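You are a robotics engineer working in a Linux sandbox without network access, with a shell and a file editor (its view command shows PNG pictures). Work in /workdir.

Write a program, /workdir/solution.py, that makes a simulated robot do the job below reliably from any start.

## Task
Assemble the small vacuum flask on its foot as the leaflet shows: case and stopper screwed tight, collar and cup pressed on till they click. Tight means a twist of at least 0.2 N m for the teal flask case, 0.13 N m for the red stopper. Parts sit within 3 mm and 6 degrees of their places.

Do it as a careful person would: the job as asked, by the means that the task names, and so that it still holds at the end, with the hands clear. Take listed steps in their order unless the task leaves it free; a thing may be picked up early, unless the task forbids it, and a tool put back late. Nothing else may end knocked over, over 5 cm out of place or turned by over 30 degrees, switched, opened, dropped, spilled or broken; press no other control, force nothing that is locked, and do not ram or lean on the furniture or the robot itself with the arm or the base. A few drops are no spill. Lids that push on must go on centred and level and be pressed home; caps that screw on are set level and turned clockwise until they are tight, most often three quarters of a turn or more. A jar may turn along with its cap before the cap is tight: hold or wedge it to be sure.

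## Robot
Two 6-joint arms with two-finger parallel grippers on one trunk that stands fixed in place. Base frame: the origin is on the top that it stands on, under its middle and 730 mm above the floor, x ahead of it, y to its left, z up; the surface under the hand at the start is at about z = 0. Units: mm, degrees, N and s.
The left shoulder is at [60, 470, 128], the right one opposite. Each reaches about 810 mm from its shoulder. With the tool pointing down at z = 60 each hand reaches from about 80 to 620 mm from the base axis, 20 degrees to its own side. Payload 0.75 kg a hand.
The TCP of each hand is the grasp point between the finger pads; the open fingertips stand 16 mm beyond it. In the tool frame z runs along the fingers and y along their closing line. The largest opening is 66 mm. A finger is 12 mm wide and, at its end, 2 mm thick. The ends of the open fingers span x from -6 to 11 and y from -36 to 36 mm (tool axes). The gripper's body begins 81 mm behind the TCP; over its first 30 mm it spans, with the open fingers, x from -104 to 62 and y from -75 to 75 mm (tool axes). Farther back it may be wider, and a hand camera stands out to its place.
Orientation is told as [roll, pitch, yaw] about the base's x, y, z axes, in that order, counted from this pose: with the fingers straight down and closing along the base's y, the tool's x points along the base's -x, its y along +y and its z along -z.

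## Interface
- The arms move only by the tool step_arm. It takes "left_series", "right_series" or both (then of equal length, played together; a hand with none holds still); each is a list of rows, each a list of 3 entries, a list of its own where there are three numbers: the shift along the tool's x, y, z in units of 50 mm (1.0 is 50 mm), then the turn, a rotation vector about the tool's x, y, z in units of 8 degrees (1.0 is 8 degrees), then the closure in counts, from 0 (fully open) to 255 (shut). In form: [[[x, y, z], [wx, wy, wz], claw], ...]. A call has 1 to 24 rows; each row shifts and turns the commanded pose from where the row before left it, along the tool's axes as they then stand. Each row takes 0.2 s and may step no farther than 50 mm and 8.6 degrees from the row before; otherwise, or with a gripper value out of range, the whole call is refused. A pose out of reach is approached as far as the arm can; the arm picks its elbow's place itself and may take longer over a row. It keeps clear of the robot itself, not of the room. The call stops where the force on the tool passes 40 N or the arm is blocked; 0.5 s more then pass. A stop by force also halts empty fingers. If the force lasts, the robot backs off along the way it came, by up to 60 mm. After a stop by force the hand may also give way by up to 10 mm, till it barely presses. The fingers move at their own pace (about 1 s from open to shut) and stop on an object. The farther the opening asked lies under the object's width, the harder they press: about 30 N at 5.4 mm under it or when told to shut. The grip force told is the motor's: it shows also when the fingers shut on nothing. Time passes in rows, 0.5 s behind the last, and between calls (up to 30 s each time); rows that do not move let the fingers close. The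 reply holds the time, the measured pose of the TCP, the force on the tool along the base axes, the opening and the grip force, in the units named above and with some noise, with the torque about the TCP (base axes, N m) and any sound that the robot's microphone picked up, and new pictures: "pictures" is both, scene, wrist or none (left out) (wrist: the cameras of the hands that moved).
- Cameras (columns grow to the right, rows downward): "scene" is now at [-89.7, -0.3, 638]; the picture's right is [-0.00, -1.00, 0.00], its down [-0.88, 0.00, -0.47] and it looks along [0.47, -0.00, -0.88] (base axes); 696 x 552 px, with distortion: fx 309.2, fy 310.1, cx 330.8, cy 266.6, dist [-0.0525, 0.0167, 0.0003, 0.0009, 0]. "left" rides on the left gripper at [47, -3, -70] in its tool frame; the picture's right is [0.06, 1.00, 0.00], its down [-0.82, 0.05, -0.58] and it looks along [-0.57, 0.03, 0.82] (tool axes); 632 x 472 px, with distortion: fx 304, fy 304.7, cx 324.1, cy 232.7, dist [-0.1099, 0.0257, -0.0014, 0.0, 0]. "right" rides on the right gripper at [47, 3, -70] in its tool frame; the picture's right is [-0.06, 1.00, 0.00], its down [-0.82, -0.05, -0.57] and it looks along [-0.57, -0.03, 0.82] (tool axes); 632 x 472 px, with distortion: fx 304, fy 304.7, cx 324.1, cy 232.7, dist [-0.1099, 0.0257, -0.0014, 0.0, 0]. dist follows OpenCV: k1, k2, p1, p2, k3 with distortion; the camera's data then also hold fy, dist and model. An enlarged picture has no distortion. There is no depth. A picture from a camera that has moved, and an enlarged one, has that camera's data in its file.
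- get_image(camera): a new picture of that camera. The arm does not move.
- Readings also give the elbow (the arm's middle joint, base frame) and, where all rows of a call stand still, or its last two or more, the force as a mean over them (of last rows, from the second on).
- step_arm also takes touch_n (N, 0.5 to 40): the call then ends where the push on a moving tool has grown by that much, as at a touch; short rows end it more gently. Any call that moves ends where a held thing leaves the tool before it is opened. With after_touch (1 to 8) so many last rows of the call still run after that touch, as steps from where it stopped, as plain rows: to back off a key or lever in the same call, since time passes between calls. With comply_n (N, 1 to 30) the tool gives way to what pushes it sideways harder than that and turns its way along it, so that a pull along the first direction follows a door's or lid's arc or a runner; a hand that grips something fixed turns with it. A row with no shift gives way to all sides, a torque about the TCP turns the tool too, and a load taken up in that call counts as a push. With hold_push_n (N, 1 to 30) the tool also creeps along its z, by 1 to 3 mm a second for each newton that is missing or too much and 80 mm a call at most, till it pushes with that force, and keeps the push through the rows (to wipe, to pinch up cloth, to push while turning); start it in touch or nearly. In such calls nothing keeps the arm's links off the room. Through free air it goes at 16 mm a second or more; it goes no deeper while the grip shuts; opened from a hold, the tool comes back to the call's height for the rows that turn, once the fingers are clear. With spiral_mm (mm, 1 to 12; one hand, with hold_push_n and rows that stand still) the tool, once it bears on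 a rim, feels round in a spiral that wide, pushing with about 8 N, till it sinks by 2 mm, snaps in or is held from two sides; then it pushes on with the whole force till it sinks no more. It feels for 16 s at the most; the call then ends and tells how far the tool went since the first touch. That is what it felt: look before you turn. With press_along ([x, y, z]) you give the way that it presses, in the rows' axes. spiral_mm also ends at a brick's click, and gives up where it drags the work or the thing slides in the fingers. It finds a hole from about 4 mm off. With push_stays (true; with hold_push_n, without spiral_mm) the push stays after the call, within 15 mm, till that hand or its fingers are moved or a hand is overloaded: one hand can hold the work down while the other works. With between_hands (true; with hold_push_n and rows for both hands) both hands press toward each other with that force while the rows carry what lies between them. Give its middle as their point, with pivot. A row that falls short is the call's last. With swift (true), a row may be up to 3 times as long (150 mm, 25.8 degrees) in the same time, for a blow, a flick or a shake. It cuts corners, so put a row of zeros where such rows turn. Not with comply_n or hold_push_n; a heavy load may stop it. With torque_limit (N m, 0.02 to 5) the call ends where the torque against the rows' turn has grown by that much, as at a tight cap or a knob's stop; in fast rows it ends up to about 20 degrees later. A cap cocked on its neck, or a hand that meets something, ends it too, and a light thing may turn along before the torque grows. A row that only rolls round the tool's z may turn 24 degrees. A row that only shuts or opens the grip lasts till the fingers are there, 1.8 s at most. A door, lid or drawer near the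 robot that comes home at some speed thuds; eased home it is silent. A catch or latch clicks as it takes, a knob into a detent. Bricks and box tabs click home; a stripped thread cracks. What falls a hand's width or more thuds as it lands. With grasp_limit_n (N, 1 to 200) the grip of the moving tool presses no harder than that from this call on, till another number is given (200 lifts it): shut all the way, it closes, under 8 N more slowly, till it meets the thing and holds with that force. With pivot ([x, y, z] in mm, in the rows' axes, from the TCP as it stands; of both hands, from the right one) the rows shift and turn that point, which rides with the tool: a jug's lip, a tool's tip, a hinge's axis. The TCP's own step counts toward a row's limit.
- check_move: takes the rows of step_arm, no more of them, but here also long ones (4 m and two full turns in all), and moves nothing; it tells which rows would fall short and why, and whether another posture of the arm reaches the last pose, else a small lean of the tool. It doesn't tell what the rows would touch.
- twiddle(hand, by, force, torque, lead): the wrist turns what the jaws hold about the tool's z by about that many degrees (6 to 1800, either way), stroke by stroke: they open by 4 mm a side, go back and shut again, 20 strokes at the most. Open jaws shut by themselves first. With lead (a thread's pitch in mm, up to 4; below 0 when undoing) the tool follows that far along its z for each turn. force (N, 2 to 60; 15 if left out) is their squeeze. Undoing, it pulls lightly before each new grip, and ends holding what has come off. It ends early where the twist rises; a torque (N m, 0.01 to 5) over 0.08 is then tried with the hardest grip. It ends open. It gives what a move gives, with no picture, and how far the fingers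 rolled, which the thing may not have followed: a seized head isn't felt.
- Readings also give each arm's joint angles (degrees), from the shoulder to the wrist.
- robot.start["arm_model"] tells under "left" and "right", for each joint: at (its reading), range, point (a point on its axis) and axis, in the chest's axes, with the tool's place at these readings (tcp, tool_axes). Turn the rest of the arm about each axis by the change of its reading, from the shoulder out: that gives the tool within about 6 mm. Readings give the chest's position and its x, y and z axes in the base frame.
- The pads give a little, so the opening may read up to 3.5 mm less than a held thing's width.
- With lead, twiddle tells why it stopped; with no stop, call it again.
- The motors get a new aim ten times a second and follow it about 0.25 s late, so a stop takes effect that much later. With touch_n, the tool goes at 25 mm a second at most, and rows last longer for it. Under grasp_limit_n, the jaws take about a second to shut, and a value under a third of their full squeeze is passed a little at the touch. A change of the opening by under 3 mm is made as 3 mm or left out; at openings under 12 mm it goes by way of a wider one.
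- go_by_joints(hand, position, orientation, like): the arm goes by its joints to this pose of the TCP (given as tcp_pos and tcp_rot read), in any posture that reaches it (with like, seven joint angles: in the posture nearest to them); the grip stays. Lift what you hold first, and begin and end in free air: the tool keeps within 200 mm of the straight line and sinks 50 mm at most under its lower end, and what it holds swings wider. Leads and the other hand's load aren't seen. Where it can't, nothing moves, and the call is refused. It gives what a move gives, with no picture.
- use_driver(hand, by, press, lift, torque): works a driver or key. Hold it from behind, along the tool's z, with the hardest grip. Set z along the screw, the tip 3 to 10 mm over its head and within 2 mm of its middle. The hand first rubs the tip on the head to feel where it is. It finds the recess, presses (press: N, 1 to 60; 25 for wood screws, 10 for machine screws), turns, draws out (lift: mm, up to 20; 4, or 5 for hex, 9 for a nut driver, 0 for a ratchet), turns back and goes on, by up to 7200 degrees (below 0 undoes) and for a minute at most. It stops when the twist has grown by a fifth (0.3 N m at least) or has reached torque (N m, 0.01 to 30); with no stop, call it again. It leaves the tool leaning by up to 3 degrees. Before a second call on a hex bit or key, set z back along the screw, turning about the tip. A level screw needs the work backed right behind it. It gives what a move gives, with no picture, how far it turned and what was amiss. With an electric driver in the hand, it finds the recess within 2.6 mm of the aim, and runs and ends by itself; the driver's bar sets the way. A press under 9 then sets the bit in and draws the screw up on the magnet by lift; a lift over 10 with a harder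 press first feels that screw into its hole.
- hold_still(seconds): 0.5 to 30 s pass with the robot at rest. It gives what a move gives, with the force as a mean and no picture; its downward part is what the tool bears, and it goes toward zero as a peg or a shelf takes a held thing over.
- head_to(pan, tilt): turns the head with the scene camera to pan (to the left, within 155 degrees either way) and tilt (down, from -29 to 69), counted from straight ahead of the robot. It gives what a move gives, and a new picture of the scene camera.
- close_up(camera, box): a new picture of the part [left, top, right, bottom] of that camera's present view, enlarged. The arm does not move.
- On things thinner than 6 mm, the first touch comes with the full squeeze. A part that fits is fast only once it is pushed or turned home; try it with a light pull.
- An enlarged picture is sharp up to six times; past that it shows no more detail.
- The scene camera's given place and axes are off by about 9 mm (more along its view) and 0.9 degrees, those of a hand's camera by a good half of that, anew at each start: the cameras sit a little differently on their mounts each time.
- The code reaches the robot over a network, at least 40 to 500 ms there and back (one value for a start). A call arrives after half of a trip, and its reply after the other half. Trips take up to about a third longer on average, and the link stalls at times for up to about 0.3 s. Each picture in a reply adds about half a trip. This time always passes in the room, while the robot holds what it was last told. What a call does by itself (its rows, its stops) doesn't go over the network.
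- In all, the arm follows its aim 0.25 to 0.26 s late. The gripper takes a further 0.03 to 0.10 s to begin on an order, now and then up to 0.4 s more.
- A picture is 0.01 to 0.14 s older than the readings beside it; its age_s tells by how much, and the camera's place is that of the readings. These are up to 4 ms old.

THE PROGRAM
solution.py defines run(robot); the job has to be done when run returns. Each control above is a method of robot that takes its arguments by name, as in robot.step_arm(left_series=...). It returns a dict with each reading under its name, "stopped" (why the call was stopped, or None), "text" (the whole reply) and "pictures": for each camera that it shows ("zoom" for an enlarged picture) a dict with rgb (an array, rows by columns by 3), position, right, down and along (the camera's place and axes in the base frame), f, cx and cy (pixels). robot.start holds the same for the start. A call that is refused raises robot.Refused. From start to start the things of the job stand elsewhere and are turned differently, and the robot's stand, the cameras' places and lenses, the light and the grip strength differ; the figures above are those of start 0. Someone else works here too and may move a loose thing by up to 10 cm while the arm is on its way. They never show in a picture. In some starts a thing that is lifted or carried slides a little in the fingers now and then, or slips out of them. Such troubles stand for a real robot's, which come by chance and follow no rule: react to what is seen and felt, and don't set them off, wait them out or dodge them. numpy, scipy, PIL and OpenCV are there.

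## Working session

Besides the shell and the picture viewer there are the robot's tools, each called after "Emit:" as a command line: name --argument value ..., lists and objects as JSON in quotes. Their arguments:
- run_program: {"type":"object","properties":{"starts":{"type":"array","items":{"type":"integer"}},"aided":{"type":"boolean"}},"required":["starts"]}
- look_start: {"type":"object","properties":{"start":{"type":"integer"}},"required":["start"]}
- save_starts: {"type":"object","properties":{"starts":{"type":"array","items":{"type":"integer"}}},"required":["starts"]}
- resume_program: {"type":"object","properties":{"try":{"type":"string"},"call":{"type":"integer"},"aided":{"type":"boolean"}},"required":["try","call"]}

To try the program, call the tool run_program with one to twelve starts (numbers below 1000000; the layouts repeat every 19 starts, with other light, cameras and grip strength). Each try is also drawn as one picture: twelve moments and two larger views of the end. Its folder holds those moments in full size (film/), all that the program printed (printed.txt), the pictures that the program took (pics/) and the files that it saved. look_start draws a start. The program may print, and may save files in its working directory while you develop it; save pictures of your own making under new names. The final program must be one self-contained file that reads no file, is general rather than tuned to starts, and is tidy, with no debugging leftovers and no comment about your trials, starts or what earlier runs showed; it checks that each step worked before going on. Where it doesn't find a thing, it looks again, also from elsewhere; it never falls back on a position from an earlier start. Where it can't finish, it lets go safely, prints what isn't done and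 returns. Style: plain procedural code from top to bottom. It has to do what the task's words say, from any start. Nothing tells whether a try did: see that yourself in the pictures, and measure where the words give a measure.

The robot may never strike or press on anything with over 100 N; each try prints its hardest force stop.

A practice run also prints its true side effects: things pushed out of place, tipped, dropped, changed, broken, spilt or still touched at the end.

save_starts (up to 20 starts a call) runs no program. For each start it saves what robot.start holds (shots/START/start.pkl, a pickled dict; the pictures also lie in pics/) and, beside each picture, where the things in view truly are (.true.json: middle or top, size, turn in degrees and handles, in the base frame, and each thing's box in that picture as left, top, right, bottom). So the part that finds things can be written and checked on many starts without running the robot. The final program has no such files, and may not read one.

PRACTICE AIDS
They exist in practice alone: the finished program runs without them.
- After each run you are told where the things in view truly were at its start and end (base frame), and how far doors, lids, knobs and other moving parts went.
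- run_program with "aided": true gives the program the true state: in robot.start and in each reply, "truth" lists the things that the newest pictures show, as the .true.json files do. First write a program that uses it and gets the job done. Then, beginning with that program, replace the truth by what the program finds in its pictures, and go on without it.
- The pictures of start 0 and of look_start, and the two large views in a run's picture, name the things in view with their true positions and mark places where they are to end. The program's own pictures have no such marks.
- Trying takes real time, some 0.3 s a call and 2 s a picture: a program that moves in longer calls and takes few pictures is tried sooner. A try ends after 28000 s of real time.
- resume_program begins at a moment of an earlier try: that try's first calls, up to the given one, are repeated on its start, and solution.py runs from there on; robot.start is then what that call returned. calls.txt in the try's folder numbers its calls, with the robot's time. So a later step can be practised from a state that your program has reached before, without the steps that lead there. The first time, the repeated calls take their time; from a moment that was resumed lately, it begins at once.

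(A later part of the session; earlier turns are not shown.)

View /workdir/runs/060_start90/film.png

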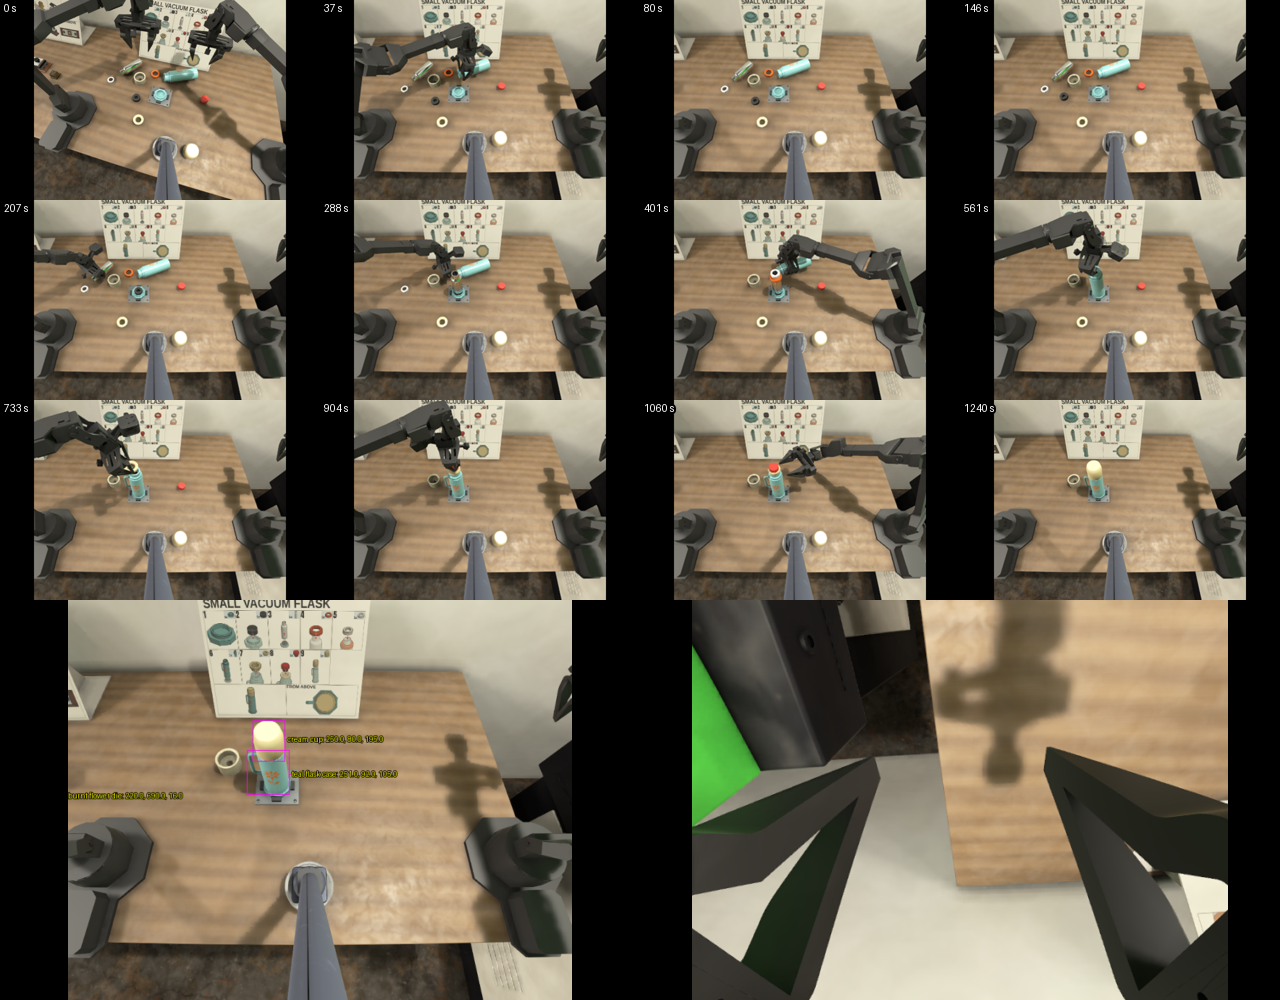

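```bash
cd /workdir && cat src/10_geometry.py src/20_estimate.py
```

```text
"""Assemble the small vacuum flask on its foot.

Everything is measured by matching the outlines of known shapes to the edges in the
pictures. One Kalman filter holds the poses of the parts, the places of the cameras and
the errors of both arms, so every picture also refines the calibration.

Units are mm and degrees. A pose is a 4 x 4 matrix in the base frame. A part's own frame
has its origin in the middle of its lower end and z along its axis, as it sits in the flask.
"""
import warnings
from contextlib import suppress
from copy import copy, deepcopy
from functools import lru_cache
from itertools import chain, islice, product
from types import SimpleNamespace

import cv2
import numpy as np
from numpy.linalg import inv, norm
from scipy.optimize import minimize
from scipy.sparse.csgraph import dijkstra
from scipy.spatial.transform import Rotation

HANDS = ("left", "right")
PARTS = ("cushion", "liner", "ring", "seal", "case", "collar", "stopper", "cup")
SOFT = ("cushion", "seal")
LONG = ("liner", "case")

# Sections (radius, height) of the round things, counter-clockwise.
PROFILE = {
    "foot": [(0, 5), (33.5, 5), (33.5, 17.2), (24.95, 17.2), (24.95, 26.6), (21.85, 26.6),
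             (20.6, 25.3), (20.6, 16.5), (0, 16.5)],
    "stand": [(0, 0), (31, 0), (31, 42), (24.5, 42), (24.5, 15), (0, 15)],
    "cushion": [(6.9, 0), (18.5, 0), (20, 1.5), (20, 18), (19, 19), (11, 19), (6.9, 15)],
    "liner": [(0, 0), (2.3, 0), (5, 6), (5.8, 13.5), (17, 13.5), (21.3, 16.5), (23.5, 22),
              (23.5, 117), (22, 120.3), (15.6, 128), (14.6, 130.5), (14.6, 151), (12, 151),
              (12, 130), (0, 130)],
    "ring": [(21, 0), (25.5, 0), (25.5, 9), (23, 13), (15.55, 13), (15.55, 5.1)],
    "seal": [(15.7, 0), (19, 0), (19, 10), (18, 11), (11.5, 11), (11.5, 8.3), (15.7, 8.3)],
    "case": [(27, 0), (29.5, 0), (29.5, 147), (28.5, 148), (26, 148), (26, 157.2), (22.45, 161),
             (22.45, 176), (18.5, 176), (17, 174.6), (17, 157), (24, 146), (27, 144)],
    "collar": [(12.9, 0), (16.05, 0), (16.05, 11), (23, 11), (24.5, 21), (14.9, 21),
               (12.9, 19)],
    "stopper": [(0, 0), (12, 0), (12, 13), (18.5, 13), (18.5, 28), (17.5, 29), (0, 29)],
    "cup": [(27, 0), (29.5, 0), (29.5, 41.5), (24.4, 58), (0, 58), (0, 55), (22, 55), (27, 41)],
}
RADIUS = {name: max(r for r, z in section) for name, section in PROFILE.items()}
HEIGHT = {name: max(z for r, z in section) for name, section in PROFILE.items()}

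# The middle line of the case's handle. It is set down pointing to the left, less the little
# that the three turns of the thread fall short. When the case lies, the handle props it.
HANDLE = np.array([(r * np.cos(np.radians(89)), r * np.sin(np.radians(89)), z) for r, z in
                   ((30, 52), (44, 52.5), (48.7, 60), (48.7, 121.5), (44, 129), (30, 129.6))])
PROPPED = -150

# The tilts at which a thing can rest on the table; at the first it is laid out.
RESTS = {"foot": (0,), "stand": (0,), "cushion": (0, 180, 90), "liner": (90, 180),
         "ring": (0, 180, 90), "seal": (0, 180, 90), "case": (90, 0, 180),
         "collar": (0, 180, 57.7, 85), "stopper": (0, 180, 63.4, 90), "cup": (0, 180, 90, 105)}

# For each part: what it goes on, its height over the table when it is home, and how much
# higher it is when it rests there loosely and when the two first meet.
SEAT = {"cushion": ("foot", 17.3, 0, 9.3), "liner": ("cushion", 23, 0, 13.5),
        "ring": ("liner", 145.5, 0, 28.5), "seal": ("liner", 166.3, 0, 8),
        "case": ("foot", 18, 8, 160), "collar": ("case", 183, 1.3, 11),
        "stopper": ("collar", 189.5, 10, 14.5), "cup": ("collar", 166, 1.5, 53)}

# The plate under the foot and its four clamps, as (low corner, high corner).
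PLATE = np.array([[(-50, -55, 0), (50, 55, 5)],
                  [(33.2, -12, 5), (44, 12, 14.2)], [(-44, -12, 5), (-33.2, 12, 14.2)],
                  [(-12, 33.2, 5), (12, 44, 14.2)], [(-12, -44, 5), (12, -33.2, 14.2)]])
# The next workplace on the table, which is not ours to touch, as boxes from the foot.
NEXT_DOOR = np.array([[(-100, 570, 0), (220, 1000, 60)], [(220, 560, 0), (500, 1000, 270)]])


# ---------------------------------------------------------------- poses

def frame(place=(0, 0, 0), turn=(0, 0, 0)):
    """The pose with this position and rotation vector."""
    pose = np.eye(4)
    pose[:3, :3] = cv2.Rodrigues(np.radians(np.array(turn, float)))[0]
    pose[:3, 3] = place
    return pose


def nudged(pose, step):
    """The pose after a shift and a turn along its own axes."""
    return pose @ frame(step[:3], step[3:])


def gap(start, end):
    """The shift and turn, along the first pose's axes, that lead to the second."""
    step = inv(start) @ end
    return np.r_[step[:3, 3], Rotation.from_matrix(step[:3, :3]).as_rotvec(degrees=True)]


def apply(pose, points):
    return np.asarray(points, float) @ pose[:3, :3].T + pose[:3, 3]


def box_corners(box):
    return list(product(*box.T))


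def lifted(pose, height):
    return frame((0, 0, height)) @ pose


def spun(pose, turn):
    return pose @ frame(turn=(0, 0, turn))


def angle(a, b):
    return np.degrees(np.arccos(np.clip(np.dot(a, b) / (norm(a) * norm(b)), -1, 1)))


def tilt_of(pose):
    return angle(pose[:3, 2], (0, 0, 1))


# ---------------------------------------------------------------- the arms

SHOULDER = {"left": np.array([60.0, 470, 128]), "right": np.array([60.0, -470, 128])}
JOINT_SIGN = {"left": np.array([-1, 1, 1, -1, 1, -1]), "right": np.ones(6)}
JOINT_AXIS = np.eye(3)[[2, 1, 1, 0, 1, 0]]
JOINT_STEP = np.array([(0, 0, 0), (0, 0, 0), (59.55, 0, 300), (300, 0, 0), (0, 0, 0), (0, 0, 0)])
# The camera's post with its socket, and the arms' sockets, as (one end, other end, radius).
TRUNK = [((0, 0, 0), (0, 0, 10), 58), ((0, 0, 10), (0, 0, 55), 45),
         ((0, 0, 55), (-120, 0, 450), 24),
         ((60, 470, 0), (60, 470, 15), 115), ((60, -470, 0), (60, -470, 15), 115),
         ((60, 470, 15), (60, 470, 150), 75), ((60, -470, 15), (60, -470, 150), 75)]
REACH = 597
FLANGE = frame((199.8, 0, 0), (0, 90, 0))
DOWN = frame(turn=(0, 180, 0))

# A finger's cross-sections (z, least x, most x, thickness), and the gripper's body as boxes.
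FINGER = np.array([(16.5, -1, 8.5, 2), (6, -5.5, 10.5, 8), (-12, -12, 13, 16), (-45, -20, 20, 26),
                   (-81, -25, 25, 32)])
PALM = np.array([[(-35, -75, -111), (35, 75, -81)], [(-104, -35, -140), (0, 35, -85)],
                 [(-40, -35, -200), (40, 35, -111)], [(35, -25, -105), (62, 25, -65)]])

# Midway between the fingertips.
PAD = np.array([3.3, 0, 16])

# The joint ranges in use. They keep the elbows off the trunk and the room beside the table,
# and bent: an elbow that is stretched straight can swing through and jam at its stop.
JOINT_LOW = np.array([-40, -28, 27, -150, 12, -171])
JOINT_HIGH = np.array([75.5, 66, 170, 150, 122, 171])


def link_poses(hand, joints):
    """The poses of the six joints and of the tool."""
    pose, poses = frame(SHOULDER[hand]), []
    turns = JOINT_SIGN[hand] * joints - [0, 0, 90, 0, 0, 0]
    for step, axis, turn in zip(JOINT_STEP, JOINT_AXIS, turns):
        pose = pose @ frame(step, axis * turn)
        poses.append(pose)
    return poses + [pose @ FLANGE]


def joints_for(hand, tool):
    """The joint angles that put the tool there; the arm stretches toward what is too far."""
    wrist = tool[:3, 3] - FLANGE[0, 3] * tool[:3, 2] - SHOULDER[hand]
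    upper, fore, far = norm(JOINT_STEP[2]), JOINT_STEP[3, 0], norm(wrist)
    at_shoulder, at_elbow = np.degrees(np.arccos(np.clip(
        [(upper ** 2 + far ** 2 - fore ** 2) / (2 * upper * far),
         (upper ** 2 + fore ** 2 - far ** 2) / (2 * upper * fore)], -1, 1)))
    crank = angle(JOINT_STEP[2], (0, 0, 1))
    waist = np.degrees(np.arctan2(wrist[1], wrist[0]))
    shoulder = angle(wrist, (0, 0, 1)) - at_shoulder - crank
    elbow = 180 - at_elbow + crank
    forearm = frame(turn=(0, 0, waist)) @ frame(turn=(0, shoulder + elbow - 90, 0))
    rest = forearm[:3, :3].T @ tool[:3, :3] @ FLANGE[:3, :3].T
    roll, bend, spin = np.degrees([np.arctan2(rest[1, 0], -rest[2, 0]),
                                   np.arccos(np.clip(rest[0, 0], -1, 1)),
                                   np.arctan2(rest[0, 1], rest[0, 2])])
    return JOINT_SIGN[hand] * np.array([waist, shoulder, elbow, roll, bend, spin])


def backed(hand, tool, distance):
    """The tool drawn back along its fingers, leaning toward the shoulder if out of reach."""
    tool = tool @ frame((0, 0, -distance))
    for _ in range(12):
        shoulder = apply(inv(tool), SHOULDER[hand])
        if norm(shoulder + [0, 0, FLANGE[0, 3]]) < REACH:
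            break
        tool = tool @ frame(turn=np.cross(shoulder, (0, 0, 1)) / norm(shoulder[:2]))
    return tool


def joint_loads(hand, joints):
    """The pull of gravity on each joint, in units of roughly the forearm's."""
    poses = link_poses(hand, joints)
    masses = ((2, 0.3, poses[2][:3, 3]), (3, 0.7, poses[3][:3, 3]),
              (6, 0.5, apply(poses[6], (-20, 0, 0))))
    loads = np.zeros(6)
    for j in range(6):
        axis = poses[j][:3, :3] @ JOINT_AXIS[j] * JOINT_SIGN[hand][j]
        arm = sum(mass * (place - poses[j][:3, 3]) for link, mass, place in masses if link > j)
        loads[j] = (axis[1] * arm[0] - axis[0] * arm[1]) / 300
    return loads


def joint_errors(hand, joints, errors):
    """How far the true joint angles lie from those read: offsets, flex and a local rest."""
    return errors[:6] + errors[6:12] * joint_loads(hand, joints) + errors[12:]


def hand_boxes(opening):
    """The gripper as boxes in the tool frame: eight for the fingers, then its body."""
    fingers = []
    for (far, *_), (near, x0, x1, thick) in zip(FINGER, FINGER[1:]):
        fingers += [[(x0, opening / 2, near), (x1, opening / 2 + thick, far)],
                    [(x0, -opening / 2 - thick, near), (x1, -opening / 2, far)]]
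    return np.r_[fingers, PALM]


def leaning(tilt, heading=0):
    """A tool pointing down, then tilted toward the heading; above 0 its camera goes under."""
    return frame(turn=(0, 0, heading)) @ frame(turn=(0, -tilt, 0)) @ DOWN


# ---------------------------------------------------------------- the estimate

ARM_ERRORS = np.r_[np.zeros(6), 0, 0.45, -0.6, 2.5, 2, 0, np.zeros(6)]
ARM_DOUBT = np.r_[2, 2, 2, 4, 2, 2, 0, 0.3, 0.5, 1.2, 1, 0, 0.04, 0.04, 0.05, 0.12, 0.1, 0.1]


def new_job(robot):
    """All that is known: readings, poses with their parents, and their joint covariance."""
    job = SimpleNamespace(
        robot=robot, slot={}, pose={}, parent={}, tool={}, joints={}, opening={}, aim={},
        claw={hand: 0 for hand in HANDS}, errors={hand: ARM_ERRORS.copy() for hand in HANDS},
        lens={}, tiles=[], leaflet=None, calibrated=[], done=[], last={}, upset={}, failed=[],
        vacant=[], grasp=None, held_width=0, clicks=0)
    size = 0
    for name in HANDS + ("left camera", "right camera", "scene camera", *PROFILE):
        count = len(ARM_ERRORS) if name in HANDS else 6
        job.slot[name] = np.arange(size, size + count)
        size += count
    job.cover = np.zeros((size, size))
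    take_readings(job, robot.start)
    for hand in HANDS:
        doubt_arm(job, hand)
        put_camera(job, hand, robot.start["pictures"][hand])
        job.aim[hand] = None
    return job


def doubt_arm(job, hand):
    """Take an arm's errors to be as uncertain as before any picture."""
    job.cover[job.slot[hand]] = job.cover[:, job.slot[hand]] = 0
    job.cover[job.slot[hand], job.slot[hand]] = ARM_DOUBT ** 2


def imagined(job):
    """A copy of what is known, to try something out on."""
    return SimpleNamespace(**{key: value if key in ("robot", "reply", "lens") else deepcopy(value)
                              for key, value in vars(job).items()})


def camera_pose(picture):
    pose = frame(picture["position"])
    axes = np.column_stack([picture["right"], picture["down"], picture["along"]])
    pose[:3, :3] = Rotation.from_matrix(axes).as_matrix()
    return pose


def take_readings(job, reply):
    """Note where the arms are; their local errors are forgotten as far as they have moved."""
    for hand in HANDS:
        tool = frame(reply[hand + "_tcp_pos"])
        turn = Rotation.from_euler("xyz", reply[hand + "_tcp_rot"], degrees=True)
        tool[:3, :3] = turn.as_matrix() @ DOWN[:3, :3]
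        joints = joints_for(hand, tool)
        keep = np.exp(-(norm(joints - job.joints.get(hand, joints)) / 50) ** 1.5)
        local = job.slot[hand][12:]
        job.errors[hand][12:] *= keep
        job.cover[local] *= keep
        job.cover[:, local] *= keep
        job.cover[local, local] += (1 - keep ** 2) * ARM_DOUBT[12:] ** 2
        job.tool[hand], job.joints[hand] = tool, joints
        job.opening[hand] = reply[hand + "_opening"]
    job.reply = reply


def put(job, name, parent, pose, doubt):
    """Believe that a thing is at this pose on its parent, give or take the doubt."""
    job.pose[name], job.parent[name] = pose, parent
    job.cover[job.slot[name]] = job.cover[:, job.slot[name]] = 0
    loosen(job, name, doubt)


def put_camera(job, hand, picture, shift=(0, 0, 0)):
    """Believe that a hand's camera sits about where its newest picture says, or shifted so."""
    mount = frame(shift) @ inv(job.tool[hand]) @ camera_pose(picture)
    put(job, hand + " camera", hand, mount, [4.5, 4.5, 4.5, 0.6, 0.6, 0.6])


def spin(job, name, turn):
    """Believe that a thing is turned so much farther about its axis."""
    slot, back = job.slot[name], np.kron(np.eye(2), frame(turn=(0, 0, -turn))[:3, :3])
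    job.pose[name] = spun(job.pose[name], turn)
    job.cover[slot] = back @ job.cover[slot]
    job.cover[:, slot] = job.cover[:, slot] @ back.T


def last_place(job, name):
    return middle(name, where(job, name)) if name in job.pose else job.last.get(name)


def forget(job, name):
    job.last[name] = last_place(job, name)
    del job.pose[name], job.parent[name]


def lose(job, part):
    """Note that a part may now lie anywhere and any way up, and how its axis last stood."""
    job.upset[part] = where(job, part)[:3, 2]
    forget(job, part)
    if part in job.done:
        job.done.remove(part)


def load_of(job, hand):
    return next((part for part in PARTS if job.parent.get(part) == hand), None)


def loosen(job, name, doubt):
    """Allow for shifts and turns of this size.

    A part in a hand moves about the pads, a loose one about its middle along the table's
    axes, and anything else about its own origin.
    """
    pose = about = job.pose[name]
    if name in PROFILE and job.parent[name] in HANDS:
        about = frame(PAD / 2)
    elif name in PROFILE and job.parent[name] is None:
        about = frame(middle(name, pose))
    between = inv(pose) @ about
    turn, root = between[:3, :3], np.zeros((6, 6))
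    root[:3, :3] = root[3:, 3:] = turn
    root[:3, 3:] = np.radians(np.cross(between[:3, 3], turn.T).T)
    job.cover[np.ix_(job.slot[name], job.slot[name])] += root * np.square(doubt) @ root.T


def middle(name, pose):
    return apply(pose, (0, 0, HEIGHT[name] / 2))


def upright(name, pose):
    """The pose of a thing that stands straight, with its top in the same place."""
    return frame(apply(pose, (0, 0, HEIGHT[name])) - [0, 0, HEIGHT[name]])


def tool_at(job, hand, joints, change=0):
    """The true pose of the tool when the joints read so."""
    return link_poses(hand, joints + joint_errors(hand, joints, job.errors[hand] + change))[6]


def reading_for(job, hand, tool):
    """What the joints have to read for the tool to be truly there."""
    joints = joints_for(hand, tool)
    return joints - joint_errors(hand, joints, job.errors[hand])


def where(job, name, change=None):
    """A thing's pose in the base frame, optionally after a change of the estimate."""
    if name is None:
        return np.eye(4)
    own = np.zeros(len(job.slot[name])) if change is None else change[job.slot[name]]
    if name in HANDS:
        return tool_at(job, name, job.joints[name], own)
    return where(job, job.parent[name], change) @ nudged(job.pose[name], own)


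def relation(job, viewer, name):
    """A thing's pose as seen from another, and how that depends on the estimate."""
    pose = inv(where(job, viewer)) @ where(job, name)
    slope = np.zeros((6, len(job.cover)))
    for link in (viewer, name):
        while link is not None:
            for i in job.slot[link]:
                if job.cover[i, i] > 0:
                    change = np.zeros(len(job.cover))
                    change[i] = 0.01
                    moved = inv(where(job, viewer, change)) @ where(job, name, change)
                    slope[:, i] = gap(pose, moved) / 0.01
            link = job.parent.get(link)
    return pose, slope


def seat_of(job, part):
    """Where a part belongs: upright, and centred on what it goes on."""
    under, home, _, _ = SEAT[part]
    x, y, _ = apply(where(job, under), (0, 0, HEIGHT[under]))
    return frame((x, y, home))


def stacked(job):
    """The parts that are on the stack, whether made fast or not, from the top down."""
    return [part for part in PARTS[::-1] if job.parent.get(part) in ("foot", *PARTS)]


def put_in_seat(job, part, height):
    under = SEAT[part][0]
    pose = inv(where(job, under)) @ lifted(seat_of(job, part), height)
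    put(job, part, under, pose, [0.7, 0.7, 1, 1, 1, 0.1])


def absorb(job, fit):
    """Correct the whole estimate by what the match of one outline has shown."""
    before = fit.slope @ job.cover @ fit.slope.T + fit.shape_doubt
    after = inv(inv(before) + fit.weight)
    gain = job.cover @ fit.slope.T @ inv(before)
    change = gain @ after @ fit.pull
    job.cover -= gain @ (before - after) @ gain.T
    job.cover = (job.cover + job.cover.T) / 2
    for hand in HANDS:
        job.errors[hand] += change[job.slot[hand]]
    for name in job.pose:
        job.pose[name] = nudged(job.pose[name], change[job.slot[name]])
```

```bash
cd /workdir && cat src/80_steps.py
```

```text
# ---------------------------------------------------------------- taking and placing

def hover(job, grasp):
    """Bring the open fingers up to a part, looking at it twice on the way."""
    hand, part = grasp.hand, grasp.part

    def look():
        before = where(job, part)
        if not observe(job, hand, [part]):
            if not on_stack(job, part, before):
                job.vacant.append(middle(part, before))
                forget(job, part)
            raise RuntimeError(f"the {part} is not where it was")
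        require(abs(gap(before, where(job, part))[5]) < 15, f"the {part} is turned otherwise")

    job.grasp = grasp
    set_jaws(job, hand, grasp.opening)
    travel(job, hand, backed(hand, tool_for(job, grasp), grasp.back))
    loosen(job, part, [2, 2, 0, 0, 0, 1])
    look()
    settle(job, hand, backed(hand, tool_for(job, grasp), grasp.back - 22), within=2.5)
    look()


def approach(job, grasp):
    """Bring the open fingers round a part."""
    hover(job, grasp)
    close_in(job, grasp.hand, tool_for(job, grasp))


def take_hold(job, grasp):
    """Close the fingers on a part where it rests."""
    hand, part = grasp.hand, grasp.part
    approach(job, grasp)
    set_jaws(job, hand, grasp.shut, grasp_limit_n=SQUEEZE[part])
    job.held_width = job.opening[hand]
    require(0.7 * grasp.width < job.held_width < grasp.width + 3, f"the fingers missed the {part}")
    held = inv(where(job, hand)) @ where(job, part)
    held[1, 3] -= (inv(where(job, hand)) @ tool_for(job, grasp))[1, 3]
    put(job, part, hand, held, [0.5, 0.5, 0.4, 1, 1, 1.5])
    observe(job, hand, [part])


def pick(job, grasp):
    """Take a part from where it rests and lift it."""
    hand, part = grasp.hand, grasp.part
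    up = rise(job, part, where(job, part))
    take_hold(job, grasp)
    slide_to(job, hand, lifted(where(job, hand), up))
    require(observe(job, hand, [part]), f"the {part} sits badly in the fingers")


def release(job, hand, opening):
    """Let go of what a hand holds, and draw the fingers back from it."""
    part = load_of(job, hand)
    if part and push(job, hand) > 5:
        take_aim(job, hand)
    if part:
        put(job, part, None, where(job, part), [1, 1, 1, 1.5, 1.5, 0.1])
    set_jaws(job, hand, opening)
    if part in LONG and tilt_of(where(job, part)) < 30:
        # Drawn straight back, a finger that brushed it or its handle would tip it.
        slide_to(job, hand, lifted(where(job, hand), 25), 6)
    slide_to(job, hand, backed(hand, where(job, hand), 45))


def turn_at(job, grasp, goal):
    """The turn about its axis with which the held part is best set down at a goal, if any."""
    hand, part = grasp.hand, grasp.part
    room = room_at(job, hand, part, goal)
    room.opening = grasp.opening
    return best_turn(job, hand, goal, free_turns(job, part), inv(job.pose[part]), room, 45,
                     rise(job, part, goal))[1]


def lower(job, hand, part, goal, height, within):
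    """Lower a held part to this height over a goal, or till it bears. Gives the height left."""
    descend(job, hand, job.pose[part][:3, 3], lifted(goal, height)[:3, 3], within,
            goal[2, 3] + SEAT[part][2] + 3)
    return where(job, part)[2, 3] - goal[2, 3]


def set_down(job, grasp, place):
    """Lower a held part onto the table, and leave it there to be found anew."""
    observe(job, grasp.hand, [grasp.part])
    lower(job, grasp.hand, grasp.part, place, 0, 10)
    release(job, grasp.hand, grasp.opening)
    park(job, grasp.hand)
    lose(job, grasp.part)


def drag(job, grasp, place):
    """Draw a part along the table, where it can't fall."""
    shift = (place - where(job, grasp.part))[:3, 3]
    take_hold(job, grasp)
    slide_to(job, grasp.hand, frame(shift + [0, 0, 2]) @ where(job, grasp.hand), 6)
    set_down(job, grasp, place)


def lay_out(job, grasp, *wished):
    """Set a held part down on the table: as wished, or else as well as the hand can."""
    hand, part = grasp.hand, grasp.part
    tilts = {"liner": (90, 80, 100, 70, 110),
             "case": (90, 0, 80, 100, 70, 110)}.get(part, (0, *ON_EDGE, 180, 30))
    others = (islice(spare_places(job, hand, part, tilt), 64) for tilt in tilts)
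    for place in chain(wished, *others):
        turn = turn_at(job, grasp, lifted(place, 4))
        if turn is not None:
            tool = spun(place, turn) @ inv(job.pose[part])
            travel(job, hand, lifted(tool, 30))
            set_down(job, grasp, place)
            return
    raise RuntimeError(f"there is no place to put the {part} down")


def insert(job, grasp):
    """Bring a held part into its seat and let go of it."""
    hand, part = grasp.hand, grasp.part
    _, _, loose, free = SEAT[part]

    def best_side():
        turn = turn_at(job, grasp, seat_of(job, part))
        require(turn is not None, f"the {part} can't be brought to its seat as it is held")
        return turn

    def tool(height):
        return lifted(spun(seat_of(job, part), turn) @ inv(job.pose[part]), height)

    def look():
        seen = observe(job, hand, [part, "foot", *below[:2]])
        require(part in seen, f"the {part} sits badly in the fingers")
        return seen

    def down(height, within):
        return lower(job, hand, part, seat_of(job, part), height, within)

    below = stacked(job)
    top = [*below, "foot"][0]
    for _ in range(3):
        turn, held = best_side(), job.pose[part]
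        peek(job, hand, tool(free + 5), top)
        require(len(look()) > 1, f"the {top} is not where it was")
        if angle(held[:3, 2], job.pose[part][:3, 2]) > 5:
            turn = best_side()
        travel(job, hand, tool(free + 20))
        settle(job, hand, tool(free + 13), job.pose[part][:3, 3], 2.5)
        down(free + 5, 1.2)
        look()
        if tilt_of(where(job, part)) > 2.5:
            settle(job, hand, tool(free + 8), job.pose[part][:3, 3], 2.5)
        down(free + 1.5, 0.8)
        within = 1 if part in LONG else 0.5
        centre(job, hand, job.pose[part][:3, 3], seat_of(job, part)[:3, 3], within)
        if part == "case" and down(110, 1.5) < 115:
            look()
            slide_to(job, hand, tool(35), 8)
            find_handle(job, look_closer(job, part), 12)
            slide_to(job, hand, tool(25), 4)
            look()
        # The finger inside the seal can meet the liner's rim before the seal is down.
        if down(loose - 1, 1.2) < loose + (7.5 if part == "seal" else 5.5):
            if part == "case" and turn:
                print("The handle will not point the way that the leaflet shows.")
            release(job, hand, grasp.opening)
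            inspect(job, hand, part, loose)
            return
        slide_to(job, hand, lifted(where(job, hand), rise(job, part, where(job, part))))
    raise RuntimeError(f"the {part} does not go into its seat")


def straighten(job, grasp):
    """Stand a leaning case upright; if it were lifted off, the foot might come along."""
    hand, part, loose = grasp.hand, grasp.part, SEAT[grasp.part][2]
    take_hold(job, grasp)
    pose, seat = where(job, part), seat_of(job, part)
    lean = Rotation.align_vectors([(0, 0, 1)], [pose[:3, 2]])[0].as_rotvec(degrees=True)
    goal = frame(lifted(seat, loose + 2)[:3, 3], lean) @ frame(-pose[:3, 3]) @ pose
    slide_to(job, hand, goal @ inv(job.pose[part]), 3)
    observe(job, hand, [part, "foot"])
    lower(job, hand, part, seat, loose - 1, 0.8)
    release(job, hand, grasp.opening)
    inspect(job, hand, part, loose)


def is_seated(job, part, height):
    """Whether a part is level, centred and no higher than this over its seat."""
    pose = where(job, part)
    x, y, z = (pose - seat_of(job, part))[:3, 3]
    return np.hypot(x, y) < 2.5 and z < height + 3.8 and tilt_of(pose) < 4.5


def inspect(job, hand, part, height):
    """See that a part which was let go of rests in its seat, at about this height."""
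    picture = photograph(job, hand)
    measure(job, picture, "foot")
    put_in_seat(job, part, height)
    if not track(job, picture, part, [3, 3, 4, 8, 8, 0]):
        require(seen_closely(job, part), f"the {part} is not in its seat")
    require(is_seated(job, part, height), f"the {part} sits askew")


# ---------------------------------------------------------------- making fast

# For the screwed parts: how deep the fingers reach down them, the jaws' opening, their
# squeeze, and the twist (N m) to end at.
SCREWED = {"case": (11, 62, 28, 0.3), "stopper": (9, 50, 20, 0.22)}
# How many catches have to have clicked in when a part is done.
CLICKS = {"collar": 1, "stopper": 1, "cup": 2}


def turn_down(job, hand, rows, pace, torque):
    """Turn what the fingers hold clockwise under a light push. True where the twist ended it."""
    for _ in range(0, rows, 20):
        steps = [np.array([0, 0, 0, 0, 0, pace])] * 20
        send_rows(job, hand, steps, hold_push_n=3, torque_limit=torque)
        if job.reply["stopped"]:
            return "torque" in job.reply["stopped"]
    return False


def press(job, hand, force, **options):
    downward = (-where(job, hand)[2, :3]).tolist()
    send_rows(job, hand, [np.zeros(6)] * 10, hold_push_n=force, press_along=downward, **options)


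def hold_collar(job, hand):
    """Grip the collar from the side and keep it down, as it would turn with the stopper."""
    approach(job, from_beside(job, hand, "collar", 11))
    set_jaws(job, hand, 0, grasp_limit_n=20)
    require(job.opening[hand] > 40, "the fingers missed the collar")
    press(job, hand, 3, push_stays=True)


def screw(job, grasp, squeeze, strokes, lowest=-np.inf):
    """Turn a part, stroke by stroke, till it is this low or its twist stops even a slow turn."""
    hand, part, clicks = grasp.hand, grasp.part, job.clicks
    torque, tight = SCREWED[part][3], False

    def tool():
        return spun(upright(part, where(job, part)), grasp.turn) @ grasp.tool

    hover(job, grasp)
    for _ in range(strokes):
        wound = np.r_[job.joints[hand][:5], -160 * JOINT_SIGN[hand][5]]
        follow(job, hand, joint_path(hand, job.joints[hand], wound, 35))
        loosen(job, part, [0.5, 0.5, 3, 0.3, 0.3, 0])
        require(part in observe(job, hand, ["foot", part]), f"the {part} is not where it was")
        if upright(part, where(job, part))[2, 3] < SEAT[part][1] + lowest:
            break
        rolled = inv(tool()) @ where(job, hand)
        close_in(job, hand, spun(tool(), np.degrees(np.arctan2(rolled[1, 0], rolled[0, 0]))))
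        set_jaws(job, hand, 0, grasp_limit_n=squeeze)
        require(job.opening[hand] > grasp.opening - 25, f"the fingers missed the {part}")
        tight = turn_down(job, hand, 60, 5, torque) and turn_down(job, hand, 20, 1, torque)
        take_aim(job, hand)
        set_jaws(job, hand, grasp.opening)
        # The fingers creep down as they turn, and must be clear before the wrist unwinds.
        slide_to(job, hand, lifted(where(job, hand), (tool() - where(job, hand))[2, 3] + 15))
        if tight or job.clicks < clicks:
            break
    slide_to(job, hand, backed(hand, where(job, hand), 30))
    require(job.clicks >= clicks, "the collar has sprung loose")
    return tight


def tighten(job, part):
    """Screw a part tight. The stopper is first run down lightly, so as not to cock the collar."""
    depth, opening, squeeze, _ = SCREWED[part]
    grasp = from_above(job, part, depth, opening, (0, 1.5, 3))
    hand, helper = grasp.hand, other_hand(grasp.hand)
    if part == "stopper":
        screw(job, grasp, 11, 4, 1.5)
        park(job, hand)
        hold_collar(job, helper)
    require(screw(job, grasp, squeeze, 8), f"the {part} does not get tight")
    if part == "stopper":
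        release(job, helper, 66)
    inspect(job, hand, part, 0)


def press_home(job, part):
    """Press on a part with both fingertips, harder and harder, till it clicks."""
    opening = 20 if part == "cup" else 42 if "stopper" in stacked(job) else 36
    grasp = from_above(job, part, -4, opening, (0, 10, -10, 20, -20))
    hand = grasp.hand
    approach(job, grasp)
    for force in (8, 16, 23, 30):
        if force < 20 or job.clicks < CLICKS[part]:
            press(job, hand, force)
    take_aim(job, hand)
    slide_to(job, hand, backed(hand, where(job, hand), 12))
    release(job, hand, 60)
    require(job.clicks >= CLICKS[part], f"the {part} did not click")
    inspect(job, hand, part, 0)
    park(job, hand)


# ---------------------------------------------------------------- the job

def mount(job, part):
    """Take one step toward having a part home on the stack, and note it when it is."""
    if not is_seated(job, part, SEAT[part][2]):
        grasp = way_to_seat(job, part)
        if grasp is None:
            grasp, place = way_to_table(job, part)
            pick(job, grasp)
            lay_out(job, grasp, place)
            return
        place = way_to_drag(job, grasp)
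        if place is not None:
            drag(job, grasp, place)
            return
        if part == "case" and on_stack(job, part, where(job, part)):
            straighten(job, grasp)
        else:
            pick(job, grasp)
            insert(job, grasp)
        park(job, grasp.hand)
    elif not seen_closely(job, part):
        lose(job, part)
        raise RuntimeError(f"the {part} is not in its seat")
    if job.clicks < CLICKS.get(part, 0):
        press_home(job, "collar" if part == "stopper" else part)
    if part in SCREWED:
        tighten(job, part)
    require(job.clicks >= CLICKS.get(part, 0), "the collar has sprung loose")
    job.done.append(part)


def clear_hands(job):
    """Put down what is held, open what is shut, and take both hands out of the way."""
    for hand in HANDS:
        part = load_of(job, hand)
        if part:
            pose = where(job, part)
            if on_stack(job, part, pose):
                slide_to(job, hand, lifted(where(job, hand), rise(job, part, pose)))
            lay_out(job, job.grasp)
        elif job.claw[hand] == 255 and job.opening[hand] > 3:
            release(job, hand, job.opening[hand] + 12)
        park(job, hand)


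def let_go(job):
    """As a last resort, lower what is still held till it bears, and open the fingers."""
    for hand in HANDS:
        with suppress(RuntimeError, job.robot.Refused):
            if load_of(job, hand):
                park(job, hand)
                for _ in range(100):
                    if push(job, hand) > 6:
                        break
                    sink(job, hand, 4)
                release(job, hand, 66)


def run(robot):
    job = new_job(robot)
    aim_head(job)
    for _ in range(40):
        try:
            clear_hands(job)
            if len(job.failed) > 14:
                break
            survey(job)
            if len(job.done) == len(PARTS):
                print("The flask is assembled.")
                return
            if "foot" not in job.pose:
                hunt(job, "foot")
            for hand in HANDS:
                if hand not in job.calibrated:
                    calibrate(job, hand)
            part = PARTS[len(job.done)]
            if part not in job.pose:
                hunt(job, part)
            mount(job, part)
        except Exception as trouble:
            print(f"Trouble: {trouble}.")
            job.failed.append(job.grasp)
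            if len(job.failed) % 4 == 0:
                job.calibrated.clear()
    let_go(job)
    print("Not done: " + ", ".join(PARTS[len(job.done):]) + ".")
```

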